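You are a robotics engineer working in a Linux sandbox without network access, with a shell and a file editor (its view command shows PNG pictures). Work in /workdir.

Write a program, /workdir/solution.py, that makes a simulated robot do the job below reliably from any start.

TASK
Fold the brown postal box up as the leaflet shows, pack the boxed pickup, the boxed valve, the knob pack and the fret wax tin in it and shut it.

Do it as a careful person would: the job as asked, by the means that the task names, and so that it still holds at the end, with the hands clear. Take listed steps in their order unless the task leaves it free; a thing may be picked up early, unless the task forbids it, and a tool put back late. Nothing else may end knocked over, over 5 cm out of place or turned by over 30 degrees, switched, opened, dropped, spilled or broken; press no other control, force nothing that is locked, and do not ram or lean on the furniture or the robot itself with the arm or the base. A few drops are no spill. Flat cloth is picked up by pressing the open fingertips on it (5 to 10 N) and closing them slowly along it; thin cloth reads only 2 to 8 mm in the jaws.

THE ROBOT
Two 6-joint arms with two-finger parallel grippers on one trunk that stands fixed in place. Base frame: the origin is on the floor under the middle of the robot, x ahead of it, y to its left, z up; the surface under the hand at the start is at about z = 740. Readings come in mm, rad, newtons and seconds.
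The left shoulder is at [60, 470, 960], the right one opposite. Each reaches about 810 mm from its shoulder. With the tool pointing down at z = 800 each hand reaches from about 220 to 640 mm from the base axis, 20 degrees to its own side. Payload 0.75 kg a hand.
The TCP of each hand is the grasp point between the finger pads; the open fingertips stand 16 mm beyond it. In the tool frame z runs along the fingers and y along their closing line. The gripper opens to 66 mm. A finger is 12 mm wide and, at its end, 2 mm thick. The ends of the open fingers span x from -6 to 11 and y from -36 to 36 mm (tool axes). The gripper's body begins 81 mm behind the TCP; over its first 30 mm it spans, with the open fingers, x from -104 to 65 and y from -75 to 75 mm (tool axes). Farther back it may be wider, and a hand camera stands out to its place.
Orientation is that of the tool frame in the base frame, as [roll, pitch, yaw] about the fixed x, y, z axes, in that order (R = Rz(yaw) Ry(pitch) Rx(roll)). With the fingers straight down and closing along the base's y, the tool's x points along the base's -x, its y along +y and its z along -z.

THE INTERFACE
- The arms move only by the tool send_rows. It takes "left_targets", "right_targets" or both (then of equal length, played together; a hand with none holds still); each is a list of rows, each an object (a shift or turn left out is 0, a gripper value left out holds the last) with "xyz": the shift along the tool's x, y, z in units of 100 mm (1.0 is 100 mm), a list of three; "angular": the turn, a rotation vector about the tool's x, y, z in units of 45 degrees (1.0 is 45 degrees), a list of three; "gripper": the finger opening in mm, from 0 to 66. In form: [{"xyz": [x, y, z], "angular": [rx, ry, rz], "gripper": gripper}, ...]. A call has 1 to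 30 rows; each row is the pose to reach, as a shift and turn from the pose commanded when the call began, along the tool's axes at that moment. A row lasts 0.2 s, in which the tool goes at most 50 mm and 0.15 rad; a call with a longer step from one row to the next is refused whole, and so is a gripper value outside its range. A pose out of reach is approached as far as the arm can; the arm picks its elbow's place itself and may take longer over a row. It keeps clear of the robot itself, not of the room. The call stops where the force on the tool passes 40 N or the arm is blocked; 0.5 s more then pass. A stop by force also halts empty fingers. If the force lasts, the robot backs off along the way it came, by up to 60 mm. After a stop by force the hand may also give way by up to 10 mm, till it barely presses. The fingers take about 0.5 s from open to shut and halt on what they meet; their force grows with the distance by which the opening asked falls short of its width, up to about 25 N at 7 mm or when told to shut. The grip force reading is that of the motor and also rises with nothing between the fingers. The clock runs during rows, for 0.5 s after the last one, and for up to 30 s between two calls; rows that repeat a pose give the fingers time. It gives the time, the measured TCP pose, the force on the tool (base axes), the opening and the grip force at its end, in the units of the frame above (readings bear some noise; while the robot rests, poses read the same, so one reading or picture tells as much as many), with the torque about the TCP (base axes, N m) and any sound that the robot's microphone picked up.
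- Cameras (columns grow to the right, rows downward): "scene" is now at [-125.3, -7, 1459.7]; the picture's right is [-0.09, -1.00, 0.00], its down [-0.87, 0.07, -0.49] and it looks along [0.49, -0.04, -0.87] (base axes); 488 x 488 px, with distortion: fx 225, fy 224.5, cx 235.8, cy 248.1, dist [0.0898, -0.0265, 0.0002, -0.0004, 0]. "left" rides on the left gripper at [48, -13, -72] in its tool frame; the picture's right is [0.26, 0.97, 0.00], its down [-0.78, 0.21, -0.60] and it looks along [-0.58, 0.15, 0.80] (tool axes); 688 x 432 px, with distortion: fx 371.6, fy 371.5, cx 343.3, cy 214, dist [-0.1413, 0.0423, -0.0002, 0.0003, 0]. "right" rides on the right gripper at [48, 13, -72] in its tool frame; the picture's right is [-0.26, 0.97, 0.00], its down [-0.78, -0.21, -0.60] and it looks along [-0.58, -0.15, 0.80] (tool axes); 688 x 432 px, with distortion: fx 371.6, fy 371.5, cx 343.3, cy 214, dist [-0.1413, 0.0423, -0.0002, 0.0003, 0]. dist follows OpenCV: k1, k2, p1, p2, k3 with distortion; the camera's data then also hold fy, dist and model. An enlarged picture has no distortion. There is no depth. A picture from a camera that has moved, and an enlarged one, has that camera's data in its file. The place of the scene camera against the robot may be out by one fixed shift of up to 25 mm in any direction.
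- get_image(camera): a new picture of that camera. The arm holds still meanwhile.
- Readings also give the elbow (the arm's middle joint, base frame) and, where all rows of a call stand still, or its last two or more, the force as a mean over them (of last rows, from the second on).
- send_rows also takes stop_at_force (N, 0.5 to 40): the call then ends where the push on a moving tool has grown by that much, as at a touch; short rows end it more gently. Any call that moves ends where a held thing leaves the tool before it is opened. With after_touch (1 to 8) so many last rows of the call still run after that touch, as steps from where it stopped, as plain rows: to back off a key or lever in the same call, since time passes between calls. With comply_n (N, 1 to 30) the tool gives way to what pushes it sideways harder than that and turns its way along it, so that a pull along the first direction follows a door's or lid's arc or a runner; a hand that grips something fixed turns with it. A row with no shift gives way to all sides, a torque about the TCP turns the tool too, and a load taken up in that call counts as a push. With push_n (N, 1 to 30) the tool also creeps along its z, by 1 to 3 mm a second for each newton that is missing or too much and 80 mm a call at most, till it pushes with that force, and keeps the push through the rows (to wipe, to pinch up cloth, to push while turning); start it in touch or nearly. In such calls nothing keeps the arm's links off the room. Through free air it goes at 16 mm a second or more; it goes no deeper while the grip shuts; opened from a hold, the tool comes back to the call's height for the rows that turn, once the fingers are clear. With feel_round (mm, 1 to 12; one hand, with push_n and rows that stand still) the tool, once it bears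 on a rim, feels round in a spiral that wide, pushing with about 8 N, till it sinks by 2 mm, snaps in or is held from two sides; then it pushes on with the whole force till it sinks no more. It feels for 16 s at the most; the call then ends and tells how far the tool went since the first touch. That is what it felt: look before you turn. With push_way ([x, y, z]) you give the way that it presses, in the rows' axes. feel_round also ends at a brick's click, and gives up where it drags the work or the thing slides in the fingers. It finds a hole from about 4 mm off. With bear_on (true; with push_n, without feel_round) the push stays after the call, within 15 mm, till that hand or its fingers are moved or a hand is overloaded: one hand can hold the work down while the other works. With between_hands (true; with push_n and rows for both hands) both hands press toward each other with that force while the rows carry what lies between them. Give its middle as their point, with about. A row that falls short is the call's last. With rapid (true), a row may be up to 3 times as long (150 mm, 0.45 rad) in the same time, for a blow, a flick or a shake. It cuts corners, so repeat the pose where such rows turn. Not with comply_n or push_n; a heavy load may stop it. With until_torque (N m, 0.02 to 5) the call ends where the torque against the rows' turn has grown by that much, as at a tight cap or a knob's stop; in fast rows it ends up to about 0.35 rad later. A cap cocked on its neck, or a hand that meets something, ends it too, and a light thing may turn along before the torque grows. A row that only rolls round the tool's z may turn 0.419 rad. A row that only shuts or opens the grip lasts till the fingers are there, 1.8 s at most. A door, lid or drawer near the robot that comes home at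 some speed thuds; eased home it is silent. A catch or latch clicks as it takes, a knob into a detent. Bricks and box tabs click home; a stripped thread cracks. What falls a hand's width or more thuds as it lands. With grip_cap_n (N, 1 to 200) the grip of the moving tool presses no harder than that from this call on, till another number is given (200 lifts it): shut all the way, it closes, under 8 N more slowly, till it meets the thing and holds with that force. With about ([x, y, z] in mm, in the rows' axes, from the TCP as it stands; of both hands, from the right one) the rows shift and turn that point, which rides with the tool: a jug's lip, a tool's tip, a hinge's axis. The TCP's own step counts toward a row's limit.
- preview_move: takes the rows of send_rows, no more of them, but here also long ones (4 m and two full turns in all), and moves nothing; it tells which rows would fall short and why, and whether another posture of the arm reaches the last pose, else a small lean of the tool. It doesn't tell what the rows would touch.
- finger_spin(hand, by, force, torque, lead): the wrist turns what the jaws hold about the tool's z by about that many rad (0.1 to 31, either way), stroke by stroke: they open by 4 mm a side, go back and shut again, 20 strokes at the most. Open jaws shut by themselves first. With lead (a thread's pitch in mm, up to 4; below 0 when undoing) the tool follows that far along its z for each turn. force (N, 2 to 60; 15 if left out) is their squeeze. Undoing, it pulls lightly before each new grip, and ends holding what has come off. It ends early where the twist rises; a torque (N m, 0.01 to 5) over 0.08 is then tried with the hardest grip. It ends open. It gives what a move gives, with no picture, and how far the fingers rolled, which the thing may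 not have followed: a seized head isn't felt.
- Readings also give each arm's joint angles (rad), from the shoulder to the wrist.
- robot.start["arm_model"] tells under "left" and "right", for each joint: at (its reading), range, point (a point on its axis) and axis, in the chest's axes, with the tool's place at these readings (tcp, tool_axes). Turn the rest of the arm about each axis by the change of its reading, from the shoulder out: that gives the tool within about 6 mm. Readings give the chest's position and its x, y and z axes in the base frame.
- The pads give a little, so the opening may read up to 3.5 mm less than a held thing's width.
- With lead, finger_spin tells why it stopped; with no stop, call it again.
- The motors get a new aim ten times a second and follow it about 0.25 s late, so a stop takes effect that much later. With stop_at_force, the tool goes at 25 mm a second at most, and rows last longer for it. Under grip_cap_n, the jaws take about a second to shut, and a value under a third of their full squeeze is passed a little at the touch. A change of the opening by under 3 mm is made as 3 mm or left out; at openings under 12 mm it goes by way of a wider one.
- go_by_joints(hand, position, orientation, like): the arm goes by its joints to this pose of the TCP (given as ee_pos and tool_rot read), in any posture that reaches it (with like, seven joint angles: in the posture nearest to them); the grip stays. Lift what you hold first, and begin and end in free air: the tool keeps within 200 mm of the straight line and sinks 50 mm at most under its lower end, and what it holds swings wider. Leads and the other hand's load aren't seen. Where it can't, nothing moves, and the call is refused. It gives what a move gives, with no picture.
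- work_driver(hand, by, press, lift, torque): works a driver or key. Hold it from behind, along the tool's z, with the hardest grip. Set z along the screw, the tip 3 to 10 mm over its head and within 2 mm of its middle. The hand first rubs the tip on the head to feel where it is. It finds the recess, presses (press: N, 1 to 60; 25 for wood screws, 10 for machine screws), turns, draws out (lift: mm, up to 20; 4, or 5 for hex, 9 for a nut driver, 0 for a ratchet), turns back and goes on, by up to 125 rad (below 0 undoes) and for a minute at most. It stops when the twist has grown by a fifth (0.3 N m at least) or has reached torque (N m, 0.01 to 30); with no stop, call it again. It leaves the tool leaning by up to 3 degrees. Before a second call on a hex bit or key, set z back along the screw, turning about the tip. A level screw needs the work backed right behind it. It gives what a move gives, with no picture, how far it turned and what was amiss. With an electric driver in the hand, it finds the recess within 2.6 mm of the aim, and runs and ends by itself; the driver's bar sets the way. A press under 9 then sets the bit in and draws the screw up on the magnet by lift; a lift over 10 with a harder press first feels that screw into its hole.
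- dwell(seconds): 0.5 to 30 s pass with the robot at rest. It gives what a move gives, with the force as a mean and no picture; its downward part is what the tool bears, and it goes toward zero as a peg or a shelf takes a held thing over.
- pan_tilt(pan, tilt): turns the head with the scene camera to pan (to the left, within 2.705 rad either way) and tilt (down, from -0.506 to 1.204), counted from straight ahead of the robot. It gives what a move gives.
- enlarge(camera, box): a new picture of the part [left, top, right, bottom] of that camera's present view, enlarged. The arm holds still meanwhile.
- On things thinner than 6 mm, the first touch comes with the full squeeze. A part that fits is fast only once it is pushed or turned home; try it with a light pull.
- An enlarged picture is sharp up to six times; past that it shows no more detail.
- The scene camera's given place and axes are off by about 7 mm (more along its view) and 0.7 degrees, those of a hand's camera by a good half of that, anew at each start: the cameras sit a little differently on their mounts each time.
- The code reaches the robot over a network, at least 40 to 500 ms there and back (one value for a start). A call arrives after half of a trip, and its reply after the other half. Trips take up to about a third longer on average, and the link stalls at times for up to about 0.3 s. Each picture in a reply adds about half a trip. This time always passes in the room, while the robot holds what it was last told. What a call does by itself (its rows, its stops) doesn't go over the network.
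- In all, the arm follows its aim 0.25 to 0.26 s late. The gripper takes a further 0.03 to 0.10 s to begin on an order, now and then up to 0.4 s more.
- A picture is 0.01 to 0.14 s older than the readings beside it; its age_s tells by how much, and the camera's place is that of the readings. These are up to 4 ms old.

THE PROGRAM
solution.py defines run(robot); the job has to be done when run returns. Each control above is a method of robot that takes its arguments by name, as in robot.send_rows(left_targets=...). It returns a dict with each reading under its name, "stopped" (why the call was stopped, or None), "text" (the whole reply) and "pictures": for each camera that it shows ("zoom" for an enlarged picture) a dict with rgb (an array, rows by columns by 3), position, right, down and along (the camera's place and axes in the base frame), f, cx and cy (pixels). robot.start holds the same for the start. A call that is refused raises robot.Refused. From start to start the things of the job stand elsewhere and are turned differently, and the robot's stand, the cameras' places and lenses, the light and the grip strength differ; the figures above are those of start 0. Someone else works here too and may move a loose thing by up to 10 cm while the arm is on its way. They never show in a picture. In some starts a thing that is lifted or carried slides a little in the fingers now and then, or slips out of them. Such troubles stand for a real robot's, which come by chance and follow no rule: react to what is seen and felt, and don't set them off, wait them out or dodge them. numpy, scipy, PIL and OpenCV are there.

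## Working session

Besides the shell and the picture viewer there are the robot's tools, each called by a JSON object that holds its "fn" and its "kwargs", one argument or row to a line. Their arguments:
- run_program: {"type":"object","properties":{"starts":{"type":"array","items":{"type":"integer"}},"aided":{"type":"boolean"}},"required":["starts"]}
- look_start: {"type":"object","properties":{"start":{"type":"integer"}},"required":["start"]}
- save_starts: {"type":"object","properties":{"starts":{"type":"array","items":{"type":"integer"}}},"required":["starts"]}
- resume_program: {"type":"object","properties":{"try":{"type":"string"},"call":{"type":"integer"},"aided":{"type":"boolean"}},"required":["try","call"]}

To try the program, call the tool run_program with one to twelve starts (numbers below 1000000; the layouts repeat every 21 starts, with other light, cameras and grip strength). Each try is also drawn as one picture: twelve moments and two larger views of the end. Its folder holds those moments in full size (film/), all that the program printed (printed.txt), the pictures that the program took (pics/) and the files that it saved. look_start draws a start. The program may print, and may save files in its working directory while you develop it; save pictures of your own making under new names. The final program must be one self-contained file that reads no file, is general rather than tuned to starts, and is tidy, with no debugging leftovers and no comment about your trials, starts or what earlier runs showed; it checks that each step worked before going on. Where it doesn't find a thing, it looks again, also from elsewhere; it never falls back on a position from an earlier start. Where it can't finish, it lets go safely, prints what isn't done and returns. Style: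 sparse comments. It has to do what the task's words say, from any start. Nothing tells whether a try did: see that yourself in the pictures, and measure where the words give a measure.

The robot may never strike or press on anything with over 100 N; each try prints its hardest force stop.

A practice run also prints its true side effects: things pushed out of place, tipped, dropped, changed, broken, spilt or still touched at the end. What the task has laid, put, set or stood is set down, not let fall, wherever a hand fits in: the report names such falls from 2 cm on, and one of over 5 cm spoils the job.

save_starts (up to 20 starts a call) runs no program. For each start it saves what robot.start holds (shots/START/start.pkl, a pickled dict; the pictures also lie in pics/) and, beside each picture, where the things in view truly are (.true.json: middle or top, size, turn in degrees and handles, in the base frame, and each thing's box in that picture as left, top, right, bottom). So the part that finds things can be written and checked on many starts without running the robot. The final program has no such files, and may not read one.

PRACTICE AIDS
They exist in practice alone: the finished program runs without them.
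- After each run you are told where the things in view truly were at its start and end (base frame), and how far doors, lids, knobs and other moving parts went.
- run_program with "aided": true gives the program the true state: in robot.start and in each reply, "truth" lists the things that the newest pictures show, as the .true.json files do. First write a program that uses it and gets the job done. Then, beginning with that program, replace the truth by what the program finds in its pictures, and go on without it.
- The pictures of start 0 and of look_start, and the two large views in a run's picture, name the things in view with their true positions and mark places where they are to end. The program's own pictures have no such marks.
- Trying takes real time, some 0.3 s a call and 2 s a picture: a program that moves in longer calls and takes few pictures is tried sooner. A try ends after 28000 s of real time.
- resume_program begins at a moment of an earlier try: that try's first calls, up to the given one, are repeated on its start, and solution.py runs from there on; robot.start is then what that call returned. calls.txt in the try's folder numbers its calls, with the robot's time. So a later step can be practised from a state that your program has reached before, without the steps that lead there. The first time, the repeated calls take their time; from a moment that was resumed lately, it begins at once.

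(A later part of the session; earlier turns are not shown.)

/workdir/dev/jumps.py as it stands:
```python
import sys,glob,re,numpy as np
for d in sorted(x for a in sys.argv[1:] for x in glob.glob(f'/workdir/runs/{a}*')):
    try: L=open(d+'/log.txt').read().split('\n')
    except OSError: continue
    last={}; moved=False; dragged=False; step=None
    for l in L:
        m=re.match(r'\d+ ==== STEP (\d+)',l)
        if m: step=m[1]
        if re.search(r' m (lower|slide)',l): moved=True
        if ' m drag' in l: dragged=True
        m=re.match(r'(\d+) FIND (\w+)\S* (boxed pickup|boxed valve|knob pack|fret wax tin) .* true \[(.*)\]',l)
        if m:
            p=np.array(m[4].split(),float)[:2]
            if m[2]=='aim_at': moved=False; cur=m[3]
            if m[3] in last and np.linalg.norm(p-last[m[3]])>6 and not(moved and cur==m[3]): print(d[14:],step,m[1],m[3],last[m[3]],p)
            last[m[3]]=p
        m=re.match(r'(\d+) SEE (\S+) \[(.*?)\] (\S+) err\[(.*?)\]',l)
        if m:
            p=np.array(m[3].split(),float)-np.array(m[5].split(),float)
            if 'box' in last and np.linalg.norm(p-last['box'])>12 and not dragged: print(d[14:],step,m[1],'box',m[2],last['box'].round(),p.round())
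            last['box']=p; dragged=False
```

```bash
cd /workdir; ls; ls runs | tail -20
```

```text
dev
keep
pics
runs
shots
solution.py
src
start0
050_start38
050_start39
050_start40
051_start42
051_start45
051_start48
051_start50
051_start51
051_start55
051_start60
051_start61
052_start61
053_start61
054_start61
055_start42
055_start64
055_start65
055_start67
055_start69
055_start70
```

```bash
cd /workdir/dev; python3 jumps.py 055; wc -l ../src/*.py
```

```text
055_start42 1 93 fret wax tin [428. 317.] [406. 235.]
055_start65 18 524 box lid_gap:1487<shut:1483 [401. -26.] [418. -18.]
055_start67 14 397 boxed pickup [ 406. -391.] [ 453. -327.]
055_start69 14 395 boxed pickup [ 370. -452.] [ 354. -400.]
055_start70 16 455 knob pack [359. 443.] [374. 379.]
   11 ../src/dbg0.py
   77 ../src/dbg1.py
  304 ../src/p1_arm.py
  135 ../src/p2_things.py
  222 ../src/p3_see.py
  475 ../src/p4_job.py
  389 ../src/p5_fold.py
 1613 total
```

```bash
cd /workdir; cat src/p5_fold.py
```

```text
class Job(Packer):
    """The folds, in the leaflet's order."""

    def scoop(self, hand, panel, hinge, radius, tool, push, top):
        """Lift an edge that lies flat, `radius` from the point `hinge`, by pushing on it with the inside of an open finger."""
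        other, way = self.pinned[0], self.box.parts[panel].way
        pin, firm = self.pose(other), self.pose(other).but(push=-18 * UP)

        def ray(angle):
            return out * cosd(angle) + UP * sind(angle)

        for tries in range(2 * TRIES):
            if self.box.spot(panel, {}, *(hinge + radius * np.array(way)), 0)[2] > TABLE + 8:
                return
            crease, out = self.box.p(*hinge, 0), self.box.d(*way, 0)
            start, edge = (one_finger(crease + r * out, tool(0), out, 60) for r in (radius + 6, radius))
            if not tries:
                self.reach(hand, start.but(8 * UP))
            self.move({hand: [start, start.but(push=-4 * UP), edge.but(push=-4 * UP), edge.but(push=-push * out - 4 * UP)],
                       other: [pin, firm, firm, firm.but(push=firm.push + 0.8 * push * out)]}, step=3, hold=1)
            felt = crease + out * ((self.tip(hand) - crease) @ out - radius)
            self.move({hand: [start.but(p=felt + radius * ray(a), R=tool(max(0, a - 7)), push=2 * ray(a + 90) - push * ray(a))
                              for a in (3, 6, 10, *np.linspace(15, top, 7))]}, step=5, turn=0.06)
            high, loaded = self.pose(hand).slack(), self.opening(hand)
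            self.move({hand: [high.but(p=felt + (radius + 3) * ray(top)), high.but(p=felt + (radius + 9) * ray(top - 5)),
                              start.but(p=felt + (radius + 12) * ray(top - 18)), start.but(p=crease + (radius + 9) * ray(8))],
                       other: pin}, step=8, turn=0.06)
            angle = self.see_box(doubts={panel: range(0, 60, 4)}).angles[panel]
            if loaded > self.opening(hand) + 0.9:
                self.box = self.box.but({panel: max(angle, 14)})
        raise Failed('the edge slips off the finger')

    def fold_side(self, sx):
        front, back = self.box.hands
        crease, (depth, y) = ('side', sx), (21.3, -10) if sx > 0 else (22.3, 15)
        doubts = {crease: range(0, 100, 8), **{('ear', sx, sy): range(-45, 1, 5) for sy in (-1, 1)}}
        self.pin(back, -72 if sx > 0 else 58, y + 35)
        angle = self.inspect(front, doubts)[crease] if crease in self.box.angles else 0
        for _ in range(TRIES):
            self.scoop(front, crease, (sx * SIDE, y), 53, push=9, top=44, tool=lambda a: self.box.tool(
                180, *((24 + a / 5, 6 - 0.7 * a) if sx < 0 else (44 - 0.3 * a, 0.7 * a - 3))))
            box = self.box
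            out, R = box.d(sx, 0, 0), box.tool(180, 18, 8) if sx < 0 else box.tool(180, 42, -3)

            def at(x, z):
                return one_finger(box.p(sx * (SIDE + x), -50, z), R, out, 60)

            def behind(a):
                return at(42 * cosd(a) + 1.5 * sind(a), 1.5 + 42 * sind(a) - 1.5 * cosd(a))

            way = [at(61, 10)] + [at(53 * cosd(a), 53 * sind(a) - 9.5) for a in (15, 25, 35, 45, 55, 65)] if angle < 65 else [at(38, 42)]
            self.reach(front, way[0], 70)
            self.move({front: way + [behind(a) for a in (80, 95, 110, 125, 137)]}, step=7, hold=1)
            over = 137
            for _ in range(6):
                over += np.clip(2 * (self.tip(front)[2] - TABLE - depth), -8, 10)
                self.move({front: behind(over)}, step=4, hold=12)
            self.box = box.but({crease: 87, **{('ear', sx, sy): -17 for sy in (-1, 1)}})
            self.move({front: [behind(a) for a in (145, 125, 105, 85)] + [at(45, 42)]}, step=12, hold=1)
            angle = self.inspect(front, doubts)[crease]
            if angle > 85:
                return
            depth -= 1.2 * (angle > 65)
        raise Failed(f'a side stands at {angle:.0f} degrees')

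    def fold_ear(self, sx, sy):
        hand, other = self.box.hands[::-sy]
        crease, over = ('ear', sx, sy), 152 if sy < 0 else 148
        doubts = {('side', sx): range(72, 92, 4), crease: range(-30, 100, 10)}
        self.place = TRAY_PLACE
        self.pin(other, 0, 58 if sy < 0 else -50)
        angle = self.inspect(hand, doubts)[crease] if self.box.angles[crease] > 0 else 0
        for _ in range(TRIES):
            box = self.box.but({('side', sx): 85})
            out, R = box.d(sx, 0, 0), box.tool(90 - 90 * sy, 25 if sx < 0 else 38)

            def touch(a, r, z, gap, side, off=0):
                return one_finger(box.spot(crease, {crease: a}, sx * (SIDE + z), sy * (EAR + r), -off), R, side * out, gap)

            if angle < 32:
                way = [touch(-25, 42, 16, 52, 1, 6)] + [touch(a, 42, 16, 48, 1) for a in (-10, 5, 20, 40, 60, 80, 100)]
                self.reach(hand, way[0], 70)
                self.move({hand: way}, step=7, hold=1)
                self.move({hand: [touch(a, 42, 16, 48, 1) for a in (80, 60, 40)] + [touch(22, 46, 16, 56, 1)]}, step=12)
                self.box = self.box.but({crease: 48})
            way = [touch(a, 42, 18, 66, -1) for a in (40, 60, 80, 100, 120, 135, over)]
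            wall = box.spot(('side', sx), {}, sx * (SIDE + 40), 0, 0)
            self.reach(hand, touch(12, 46, 18, 60, -1), 62)
            self.move({hand: way + [touch(over, 42, 18, (wall - way[-1].p) @ out, -1)]}, step=7, hold=1)
            self.wait(15)
            self.box = self.box.but({('side', sx): 80, crease: 88})
            self.move({hand: way[:1:-1] + [touch(70, 44, 20, 66, -1)]}, step=10)
            angle = self.inspect(hand, doubts)[crease]
            if angle > 62:
                self.box = self.box.but({crease: 88})
                return
        raise Failed(f'an ear stands at {angle:.0f} degrees')

    def nudge_sides(self):
        """Creases have some play; leave both sides at the upright end of it."""
        front, back = self.box.hands
        self.pin(front, 0, -50)
        for sx in (1, -1):
            R = self.box.tool(0, 25 if sx < 0 else 38)
            way = [one_finger(self.box.p(sx * x, 30, 42), R, self.box.d(sx, 0, 0), 60) for x in (125, 106, 98, 112)]
            self.reach(back, way[0], 75)
            self.move({back: way[1:3]}, step=4, hold=1)
            self.move({back: way[3]})
            self.box = self.box.but({('side', sx): 88})

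    def see_front(self):
        doubts = {'front': range(0, 95, 6), 'inner': range(0, 125, 10), 'top': range(0, 95, 10)}
        angles = self.inspect(self.box.hands[0], doubts, y=-130)
        return [angles[crease] for crease in doubts]

    def crease_inner_wall(self, angles):
        """Lift the front edge and break the inner wall's crease between the fingers, so that it rolls when it is pushed."""
        front, _ = self.box.hands
        self.scoop(front, 'inner', (0, -138), 55.4, lambda a: self.box.tool(-90, 5, min(a, 25) - 8), push=8, top=52)
        box = self.box
        out = box.d(0, -1, 0)

        def spot(wall, roll, r, z=0):
            return box.spot('inner', {'front': wall, 'top': 6, 'inner': roll - 6}, 0, -ROLL - r, z)

        def held(wall, roll, gap=0, r=36, push=0):
            R = box.tool(-90, 8, wall + roll - 90)
            return Pose(spot(wall, roll, r, 0 if gap else CARD / 2), R, gap, (2, np.sign(R[:, 1] @ out) * gap / 2, 16),
                        -push * (out * cosd(wall + roll) + UP * sind(wall + roll)))

        if sum(angles) < 45:
            blade = one_finger(box.p(0, -200, 2), box.tool(-90, 0, -42), out, 60)
            self.reach(front, blade.but(box.d(0, -4, 12)), 40)
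            self.move({front: [blade, blade.but(p=box.p(0, -186, 2))]}, step=5)
            lift = (3, 14, 47), (12, 18, 43), (25, 22, 42), (40, 28, 42), (55, 33, 42), (70, 36, 42), (82, 38, 42)
            self.box, taken = box.but({'front': 35}), held(84, 31)
            self.move({front: [blade.but(p=spot(*stage)) for stage in lift] + [held(84, 31, 50, 42), held(84, 31, 14)]}, step=8)
        else:
            taken = held(angles[0], sum(angles[1:]))
            self.reach(front, taken.but(-50 * taken.R[:, 2], grip=44), 130)
            self.move({front: taken.but(grip=44)}, step=8)
        self.move({front: taken}, hold=4)
        self.check_pinch(front)
        # Pressed onto the table, the strip between the two creases stays flat and the outer crease takes the bend.
        self.move({front: [held(60, 32), held(35, 36), held(15, 42), held(2, 50)]}, step=8)
        self.move({front: [held(0, roll, push=10) for roll in (52, 70, 90, 110)]}, step=5, hold=1)
        self.box = box.but(SPRUNG)
        self.wait(12)
        self.move({front: [held(0, 108), held(15, 90), held(36, 72)]}, step=8)
        self.move({front: self.pose(front).but(grip=30)}, hold=2)

    def check_pinch(self, hand):
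        if not 0.7 < self.opening(hand) < 6:
            raise Failed('the card is not between the fingers')

    def check_course(self, limit, *hands):
        if any(np.linalg.norm(self.tip(hand) - self.pose(hand).p) > limit for hand in hands):
            raise Failed('the card is in the way of a finger')

    def roll_front(self):
        """Raise the front wall with one finger while the other rolls the inner wall over the ears."""
        front, _ = self.box.hands
        box = self.box
        inward = box.d(0, 1, 0)

        def under(wall):
            return one_finger(box.spot('front', {'front': wall}, 60, -FRONT - 50, 0), box.tool(-90, -9, -55), -inward, 45)

        def astride(wall, top, inner, tilt):
            p = box.spot('inner', {'front': wall, 'top': top, 'inner': inner}, 60, -177.4, 0)
            _, y, z = box.local(p)
            gap = ((y + FRONT) * sind(wall) + z * cosd(wall) + CARD / 2) / sind(wall + tilt)
            return one_finger(p, box.tool(-90, -9, -tilt), inward, gap)

        self.reach(front, under(25).but(-42 * inward))
        self.move({front: [under(a) for a in (25, 38, 50, 62, 74, 82, 87)]}, step=7, hold=1)
        for stages in ([(87, 8, 62, 40), (87, 10, 82, 28)], [(87, 15, 105, 16), (87, 22, 122, 8), (88, 36, 126, 6), (89, 55, 118, 6)]):
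            self.move({front: [astride(*stage) for stage in stages]}, step=6, hold=5)
            self.check_course(20, front)
            if self.opening(front) > self.pose(front).grip + 9:
                raise Failed('the inner wall is caught')

    def seat_front(self):
        """Squeeze the double wall till its tabs stand over their slots, ease the grip and press them home from above."""
        front, back = self.box.hands
        self.box = self.box.but(TRAY)
        box = self.see_box()
        clamp = Pose(box.p(60, -78, 24), box.tool(-90, -9, -6), 0, (2, 0, 16))
        press = flank(box.p(-47, -75, 56), box.tool(-90, 0, 68))
        self.heard.clear()
        self.move({front: clamp}, hold=6, grip_cap_n=18)
        self.move({back: self.rise(back, 73) + [press.but(box.d(0, 55, 52)), press.but(22 * UP)]})
        for squeeze, force in TRIES * [(18, 0), (18, 12), (5, 18), (5, 22), (5, 26), (5, 30)]:
            if self.heard.count('click') >= 2:
                break
            self.move({front: clamp}, hold=2, grip_cap_n=squeeze)
            self.move({back: press.but(push=-force * UP) if force else press.but(7 * UP)}, step=4, hold=12)
        self.move({back: press.but(push=-26 * UP)}, hold=12)
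        self.move({back: [press.but(2 * UP), press.but(32 * UP)]}, hold=2)
        self.move({front: clamp.but(grip=60)}, hold=3, grip_cap_n=200)
        self.move({back: press.but(box.d(0, 80, 62))})
        self.park(back)

    def fold_front(self):
        self.pin(self.box.hands[1], 0, 60)
        angles = self.see_front() if 'inner' in self.box.angles else [0, 0, 0]
        if angles[0] < 75 and sum(angles[1:]) < 55:
            self.crease_inner_wall(angles)
            self.see_front()
        self.roll_front()
        self.seat_front()
        if self.see_front()[0] < 84 or 'click' not in self.heard:
            raise Failed('the tabs have not clicked home')
        self.box, self.locked = self.box.but(TRAY), tuple(TRAY)

    def see_lid(self, *wings):
        doubts = {'back': range(0, 95, 5), 'lid': range(0, 30, 5), **dict.fromkeys(('flap', *wings), range(0, 100, 10))}
        return self.see_box(doubts=doubts).angles

    def raise_back(self):
        front, back = self.box.hands
        if 'flap' not in self.box.angles:
            self.clear_way()
        elif self.see_lid()['back'] > 25:
            return
        self.pin(front, 0, -10, tilt=-20)
        self.scoop(back, 'flap', (0, FLAP), 44.6, lambda a: self.box.tool(-90, 5, 8 - min(a, 25)), push=7, top=52)
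        box = self.box
        out = box.d(0, 1, 0)

        def lift(wall, lid, r, tilt):
            p = box.spot('flap', {'back': wall, 'lid': lid, 'flap': 15}, 0, FLAP + r, 0)
            return one_finger(p, box.tool(-90, 0, tilt), out, 60)

        blade = one_finger(box.p(0, 338, 2), box.tool(-90, 0, 42), out, 60)
        self.reach(back, blade.but(box.d(0, 4, 12)), 40)
        self.move({back: [blade, blade.but(p=box.p(0, 320, 2))]}, step=5)
        self.box = box.but({'back': 43, 'lid': 5})
        self.move({back: [lift(*stage) for stage in ((2, 2, 27, 42), (8, 6, 20, 42), (20, 10, 12, 42), (35, 12, 5, 40),
                                                     (50, 13, 0, 36), (65, 14, 0, 30), (80, 15, 0, 24), (90, 17, 0, 20))]}, step=10)
        self.wait(8)
        self.move({back: [lift(75, 12, 0, 26), lift(55, 8, 0, 36), lift(38, 4, 10, 42)]}, step=15)
        self.move({back: self.pose(back).but(box.d(0, 55, 60))})
        if self.see_lid()['back'] < 25:
            raise Failed('the back wall has not come up')

    def fold_wing(self, sx):
        """Take a wing's end between the fingers and roll it over, in the air."""
        front, back = self.box.hands
        self.pin(front, 0, -10, tilt=-20)
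        crease, slant, work = ('wing', sx), *((17, 45) if sx > 0 else (11, 42))
        angle = self.see_lid(crease)[crease]
        if angle > 62:
            return
        box, rest = self.box, self.box.angles['back']

        def held(wall, wing, gap=0, away=0, slant=slant):
            R, t = box.but({'back': wall, crease: wing}).placed()[crease]
            axes = tool_axes(R @ (-sx * sind(slant), -cosd(slant), 0), R @ (-cosd(slant), sx * sind(slant), 0))
            return pinch(R @ (sx * 128, 258 + away, CARD / 2) + t, axes, gap)

        self.move({back: [held(rest, angle, 56, 100, 0), held(rest, angle, 56, 40)]})
        self.move({back: held(rest, angle, 56)}, step=8)
        self.move({back: held(rest, angle)}, hold=4)
        self.check_pinch(back)
        self.move({back: [held(work, a) for a in np.linspace(angle, 147, 9)]}, step=8, turn=0.12, hold=1)
        self.wait(15)
        self.box = box.but({crease: 87})
        self.move({back: [held(work, a) for a in (130, 110, 92)] + [held(rest, 92)]}, step=8, turn=0.12)
        self.move({back: [held(rest, 92, 24, away) for away in (0, 0, 40, 100)]}, step=12)
        if self.see_lid(crease)[crease] <= 62:
            raise Failed('a wing has sprung back')

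    def fold_flap(self):
        """Take the flap between the fingers and fold it while laying the lid back, which opens the box for packing."""
        front, back = self.box.hands
        self.pin(front, 0, -10, tilt=-20)
        if self.see_lid()['flap'] < 40:
            self.raise_back()
        box = self.box
        now = np.array([box.angles[crease] for crease in ('back', 'lid', 'flap')])

        def held(angles, gap=0, r=36):
            p = box.spot('flap', dict(zip(('back', 'lid', 'flap'), angles)), -15, FLAP + r)
            return pinch(p, box.tool(-90, 0, 90 - sum(angles)), gap)

        self.move({back: held(now, 50, 75)})
        self.move({back: held(now, 50)}, step=8)
        self.move({back: held(now)}, hold=4)
        self.check_pinch(back)
        self.move({back: [held(angles) for angles in np.linspace(now, (0, 0, 131), 5)[1:]]}, step=10, hold=1)
        self.wait(15)
        self.box = box.but({'back': 0, 'lid': 0, 'flap': 78})
        self.move({back: [held((0, 0, a)) for a in (115, 98, 82)] + [held((0, 0, 82), 24, r) for r in (36, 36, 110)]}, step=10)
        if self.inspect(back, {'flap': range(0, 120, 10)}, y=300)['flap'] < 65:
            raise Failed('the flap has sprung back')
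        self.locked += 'flap', ('wing', -1), ('wing', 1)

    def shut(self):
        front, back = self.box.hands
        if self.box.angles['back'] > 10 and self.lid_gap() < 8:
            return
        self.pin(front, -55, -77, z=56, tilt=-61, touch=flank)
        box, pin = self.box, self.pose(front)
        out, flap = box.d(0, 1, 0), box.angles['flap']

        def held(wall, gap=0, r=36):
            p = box.spot('flap', {'back': wall, 'lid': 0}, 0, FLAP + r)
            return pinch(p, box.tool(-90, 0, 90 - flap - wall), gap)

        def push(wall, lid, r=138, tilt=45, off=0):
            return one_finger(box.spot('lid', {'back': wall, 'lid': lid}, 8, LID + r, -off), box.tool(-90, 0, tilt), out, 66)

        def tuck(y, z):
            return Pose(box.p(-45, y, z), box.tool(-90, 0, -56), 0, (2, 2 * np.sign(pin.R[2, 1]), 16))

        if box.angles['back'] < 10:
            self.reach(back, held(0, 40, 70))
            self.move({back: held(0, 40)}, step=8)
            self.move({back: held(0)}, hold=4)
            self.check_pinch(back)
            self.move({back: [held(wall) for wall in (12, 25, 37, 48)]}, step=12, hold=6)
            self.box = box.but({'back': 18})
            self.move({back: [held(34), held(18), held(18, 30), held(18, 30), held(18, 30, 80)]}, step=12)
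        blade = push(0, 0, 195, off=-6)
        self.reach(back, blade, 136)
        self.move({back: push(0, 0, 135, off=-6)}, step=8)
        self.box = box.but({'back': 55, 'lid': 25})
        self.move({back: [push(*stage) for stage in ((10, 0, 135), (25, 3, 135), (40, 5), (55, 7), (70, 10), (82, 13), (90, 18),
                                                     (91, 28), (91, 38), (91, 48), (91, 56))]}, step=10, hold=1)
        self.move({front: [pin.slack(), pin.slack(box.d(0, -3, 6)), tuck(-105, 78)]}, step=8)
        self.pinned = None
        for lid, y, z in ((66, -92, 88), (67, -78, 86), (68, -66, 83), (73, -66, 74), (78, -68, 65)):
            self.move({front: tuck(y, z), back: push(91, lid, tilt=42)}, step=4, hold=1)
            self.check_course(9, front, back)
        self.move({front: [tuck(-85, 67), tuck(-130, 80)]}, step=8)
        self.move({back: push(91, 85, tilt=39)}, step=8, hold=1)
        self.check_course(9, back)
        self.box = box.but({'back': 89, 'lid': 92, 'flap': 88, ('wing', -1): 88, ('wing', 1): 88})
        for force in (3, 6):
            self.move({back: push(91, 90, tilt=39).but(push=-force * UP)}, step=3, hold=3)
        self.wait(15)
        self.move({back: [push(90, lid, tilt=39) for lid in (86, 78, 65)]}, step=4, hold=3)
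        self.aside()
        self.wait(10)
        if self.lid_gap() > 8:
            raise Failed('the lid has come up again')

    def lid_gap(self):
        angles = self.see_box(doubts={'lid': range(0, 100, 5), 'back': range(0, 95, 5)}).angles
        return 180 - angles['back'] - angles['lid']

    def steps(self):
        signs = (1, -1)
        return [('find the box and calibrate', self.prepare),
                ('make room', self.clear_way),
                *[('fold a side up', partial(self.fold_side, sx)) for sx in signs],
                *[('fold an ear in', partial(self.fold_ear, -sx * sy, sy)) for sy in (-1, 1) for sx in signs],
                ('set the sides upright', self.nudge_sides),
                ('roll the front wall over', self.fold_front),
                ('raise the back wall', self.raise_back),
                *[('fold a wing in', partial(self.fold_wing, sx)) for sx in signs],
                ('fold the flap in', self.fold_flap),
                *[(f'pack the {name}', partial(self.pack, name)) for name in self.items],
                ('shut the lid', self.shut)]

    def attempt(self, name, step):
        for _ in range(TRIES):
            try:
                step()
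                return True
            except Failed as trouble:
                print(f'{name}: {trouble}')
            try:
                self.withdraw()
            except Failed as trouble:
                print(f'drawing back: {trouble}')
        return False


def run(robot):
    job = Job(robot)
    steps = job.steps()
    for done, (name, step) in enumerate(steps):
        if not job.attempt(name, step):
            print('Not done:', ', '.join(name for name, _ in steps[done:]))
            return
    print('The box is folded, packed and shut.')
```

```bash
cd /workdir; tail -60 runs/055_start65/log.txt | cut -c1-260
```

```text
459   m let_go:1057<carry:1035 l [-45.  35.  11.] e[ 0.9 -0.3 -1.2] g46.2/46 F[ 1. -2.  4.]
460   m let_go:1058<carry:1035 l [-45.  44.  84.] e[-1.5 -0.8 -1.7] g46.2/46 F[-1.  1. -4.]
461   m swing:761<aside:770 l [-45.  44. 120.] e[-0.6  0.  -1.6] g46.2/46 F[ 0.  1. -4.]
464 FIND find_anywhere:953<pack:1119 knob pack [375.   12.8] 99 true [357.  10. 754.] 89
465 SEE pack:1125<logged:1608 [410.6 -25.1] -0.1 err[8.8 0.8] 0.3 back=0 lid=0(2) 
465 ==== STEP 17 pack the fret wax tin t=1101 cpu=50
466 FIND find_anywhere:953<pack:1119 fret wax tin [582.6 309. ] 0 true [573. 307. 750.] 103
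467 SEE pack:1125<logged:1608 [410.5 -25.2] -0.2 err[8.7 0.7] 0.2 back=0 lid=0(2) 
469   m transit:286<swing:762 l [130. 335.  97.] e[-0.1 -1.  -0.5] g66.0/66 F[-7.  4.  2.]
470 FIND aim_at:987<carry:1007 fret wax tin [580.7 309. ] 0 true [573. 307. 750.] 103
471   m carry:1012<pack:1134 l [154. 335.  46.] e[-0.9  0.8 -1.9] g66.0/66 F[-7.  3.  2.]
472   m carry:1013<pack:1134 l [169. 335.   9.] e[-0.8 -0.  -1. ] g66.0/66 F[-8.  3.  3.]
473   m carry:1015<pack:1134 l [169. 335.   9.] e[ 1.  -0.3 -1.3] g45.6/0 F[-6.  3.  2.]
475   m carry:1020<pack:1134 l [169. 335.  17.] e[ 0.3 -0.2 -2.7] g45.6/0 F[ 3. -1. -5.]
476   m bring:1044<carry:1022 l [169. 335. 100.] e[-0.9 -1.6 -3. ] g45.6/0 F[-0.  1. -5.]
477   m transit:286<bring:1045 l [-44. -28. 100.] e[-1.9  0.7 -3.6] g45.6/0 F[-7. 10. -0.]
478 SEE carry:1023<pack:1134 [410.5 -25.1] -0.2 err[8.9 0.6] 0.1 back=0(2) lid=0 
479   m lower:1051<carry:1025 l [-44. -28. 100.] e[-2.3 -1.3 -2.6] g45.6/0 F[-2.  3.  1.]
480   m lower:1052<carry:1025 l [-44. -28.  11.] e[-0.6  1.2 -0.9] g45.6/0 F[-5.  7.  6.]
481   m let_go:1057<carry:1035 l [-44. -28.  11.] e[-0.3  1.  -4.1] g51.5/52 F[-1.  2.  3.]
482   m let_go:1058<carry:1035 l [-44. -19.  84.] e[-1.8  0.8 -2.9] g51.5/52 F[-0.  2. -3.]
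483   m swing:761<aside:770 l [-44. -19. 120.] e[-2.  -0.5 -2.6] g51.5/52 F[-0.  1. -4.]
485 FIND find_anywhere:953<pack:1119 fret wax tin [370.6 -50.3] 0 true [357. -52. 753.] 13
486 SEE pack:1125<logged:1608 [410.  -25.3] -0.2 err[8.6 0.6] 0.2 back=0 lid=0(2) 
486 ==== STEP 18 shut the lid t=1139 cpu=55
487   m transit:286<park:781 l [ -9. 203. 130.] e[-0.9  1.  -1.7] g66.0/66 F[-5.  4.  1.]
488   m transit:286<park:781 r [  -7. -217.  130.] e[ 0.9 -0.1  1.3] g65.7/66 F[-5. -4.  1.]
489 SEE square_up:861<pin:837 [409.9 -25.3] -0.3 err[8.6 0.4] 0.1 back=0(2) lid=0(2) 
490   m reach:757<pin:840 r [-55. -90. 100.] e[-0.1  0.3  0.9] g0.0/0 F[ 1. -0.  3.]
491   m reach:758<pin:840 r [-55. -90.  73.] e[0.8 0.9 1.5] g0.0/0 F[-4. -3.  4.]
492 SEE pin:841<shut:1440 [409.9 -25.3] -0.3 err[8.6 0.6] 0.2 back=0 lid=0(2) 
493   m pin:842<shut:1440 r [-55. -77.  64.] e[1.1 0.9 1.7] g0.0/0 F[-3. -3.  3.]
494   m pin:843<shut:1440 r [-55. -77.  56.] e[-0.4  1.9 -1.4] g0.0/0 F[-5. -2. 14.]
495 SEE pin:844<shut:1440 [410.1 -24.8] -0.4 err[8.7 1.1] 0.1 back=0 lid=0(2) 
496   m reach:757<shut:1455 l [  0. 302. 100.] e[ 0.9 -0.  -0.3] g40.0/40 F[ 7. -3. -2.]
497   m reach:758<shut:1455 l [  0. 302.  70.] e[ 0.3  1.1 -0.9] g40.0/40 F[ 2. -0.  2.]
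498   m shut:1456<logged:1608 l [  0. 295.  37.] e[-1.6  0.4 -0.6] g40.0/40 F[-3.  1.  2.]
499   m shut:1457<logged:1608 l [  0. 295.  37.] e[-0.8 -2.6 -0.7] g1.9/0 F[-2. -1.  4.]
500   m shut:1459<logged:1608 l [  0. 198. 183.] e[-0.2  0.4 -3.6] g1.9/0 F[-7. 10. -2.]
501   m shut:1461<logged:1608 l [ -0. 269. 145.] e[-1.1 -0.8 -0.3] g29.8/30 F[-0. -0. -5.]
502   m reach:757<shut:1463 l [  8. 330. 136.] e[ 0.5 -0.1  0.4] g66.0/66 F[ 1. -0.  1.]
503   m reach:758<shut:1463 l [  8. 330.   6.] e[ 0.7 -0.3  1.1] g66.0/66 F[-5.  1.  3.]
504   m shut:1464<logged:1608 l [  8. 270.   6.] e[ 0.9 -1.   0.1] g66.0/66 F[-5.  2.  2.]
506   m shut:1466<logged:1608 l [  8. -34. 131.] e[-2.2 -0.5 -1.1] g66.0/66 F[-8. 10.  1.]
507   m shut:1468<logged:1608 r [ -45. -105.   78.] e[0.8 0.9 0.4] g0.0/0 F[ 5.  2. -6.]
508   m shut:1471<logged:1608 r [-45. -92.  88.] e[ 0.9 -1.6 -2.6] g0.0/0 F[-0. -3. -1.] l [  8. -46. 110.] e[-0.7  0.1  1.6] g66.0/66 F[-10.  13.   4.]
509   m shut:1471<logged:1608 r [-45. -78.  86.] e[ 2.2 -3.8 -4.6] g0.0/0 F[-4. -7. -0.] l [  8. -47. 107.] e[ 3.6 -1.4  5.5] g66.0/66 F[1. 3. 7.]
510   m shut:1471<logged:1608 r [-45. -66.  83.] e[ 2.4 -4.6 -6.2] g0.0/0 F[-3. -6. -0.] l [  8. -48. 105.] e[ 3.1 -1.3  7.8] g65.7/66 F[-6.  9.  7.]
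511   m shut:1471<logged:1608 r [-45. -66.  74.] e[ 0.1 -0.8 -3.8] g0.0/0 F[-3. -5.  2.] l [  8. -51.  94.] e[ 0.9 -1.2 -0.2] g66.0/66 F[-3.  4.  3.]
512   m shut:1471<logged:1608 r [-45. -68.  65.] e[ 1.6 -1.   0.1] g0.0/0 F[ 0. -1.  3.] l [  8. -54.  82.] e[ 1.5  0.4 -1.5] g66.0/66 F[-7. 10.  3.]
513   m shut:1473<logged:1608 r [ -45. -130.   80.] e[0.8 0.1 0.2] g0.0/0 F[ 5.  3. -6.]
514   m shut:1474<logged:1608 l [  8. -57.  66.] e[-0.5 -0.1 -1.2] g66.0/66 F[-9. 11.  2.]
515   m shut:1478<logged:1608 l [  8. -57.  53.] e[-1.1 -0.3 -2.5] g65.4/66 F[-1.  2.  8.]
516   m shut:1478<logged:1608 l [  8. -57.  53.] e[-1.6 -0.3 -2.5] g65.1/66 F[-2.  4. 10.]
518   m shut:1480<logged:1608 l [  8. -43. 114.] e[-0.   1.5 -3.8] g66.0/66 F[ 10. -11.  -2.]
519   m swing:761<aside:770 l [  8. -43. 120.] e[ 0.2  1.8 -4.4] g66.0/66 F[-0. -1. -5.]
521   m swing:761<aside:770 r [ -45. -130.  120.] e[ 1.8 -0.5 -0.2] g0.0/0 F[ 0.  1. -5.]
524 SEE lid_gap:1487<shut:1483 [424.4 -35.4] -11.7 err[  6.7 -17.6] 178.4 back=87 lid=90 
524 END t=1254
525 truth 
```

```bash
cd /workdir; ls runs/055_start65 runs/055_start65/film; ls runs/055_start65/pics | tail; tail -45 runs/055_start65/calls.txt | cut -c1-200; cat runs/055_start65/printed.txt | tail -20
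```

```text
runs/055_start65:
calls.txt
film
film.png
log.txt
pics
printed.txt
see_129.pkl
see_143.pkl
see_160.pkl
see_174.pkl
see_220.pkl
see_233.pkl
see_257.pkl
see_270.pkl
see_295.pkl
see_310.pkl
see_334.pkl
see_355.pkl
see_364.pkl
see_365.pkl
see_373.pkl
see_374.pkl
see_382.pkl
see_383.pkl
see_384.pkl
see_394.pkl
see_524.pkl
snaps.pkl
solution.py

runs/055_start65/film:
00_0s.png
01_35s.png
02_78s.png
03_144s.png
04_205s.png
05_294s.png
06_412s.png
07_575s.png
08_762s.png
09_953s.png
10_1113s.png
11_1256s.png
544_zoom.json
544_zoom.png
547_zoom.json
547_zoom.png
550_zoom.json
550_zoom.png
581_zoom.json
581_zoom.png
582_zoom.json
582_zoom.png
481 1129.9 s send_rows
482 1132.3 s send_rows
483 1133.5 s send_rows
484 1138.7 s send_rows
485 1139.0 s enlarge
486 1139.6 s enlarge
487 1142.8 s send_rows
488 1145.2 s send_rows
489 1145.4 s enlarge
490 1148.8 s send_rows
491 1150.0 s send_rows
492 1150.3 s enlarge
493 1152.1 s send_rows
494 1154.1 s send_rows
495 1154.3 s enlarge
496 1156.9 s send_rows
497 1158.3 s send_rows
498 1160.2 s send_rows
499 1162.1 s send_rows
500 1167.5 s send_rows
501 1172.0 s send_rows
502 1174.8 s send_rows
503 1176.8 s send_rows
504 1179.2 s send_rows
505 1186.0 s send_rows
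506 1190.4 s send_rows
507 1193.0 s send_rows
508 1195.5 s send_rows
509 1197.2 s send_rows
510 1199.0 s send_rows
511 1200.9 s send_rows
512 1202.7 s send_rows
513 1205.3 s send_rows
514 1206.9 s send_rows
515 1209.3 s send_rows
516 1210.8 s send_rows
517 1226.6 s dwell
518 1231.3 s send_rows
519 1232.3 s send_rows
520 1236.9 s send_rows
521 1238.0 s send_rows
522 1243.6 s send_rows
523 1254.3 s dwell
524 1254.6 s enlarge
525 1255.4 s enlarge
ALL DONE
```

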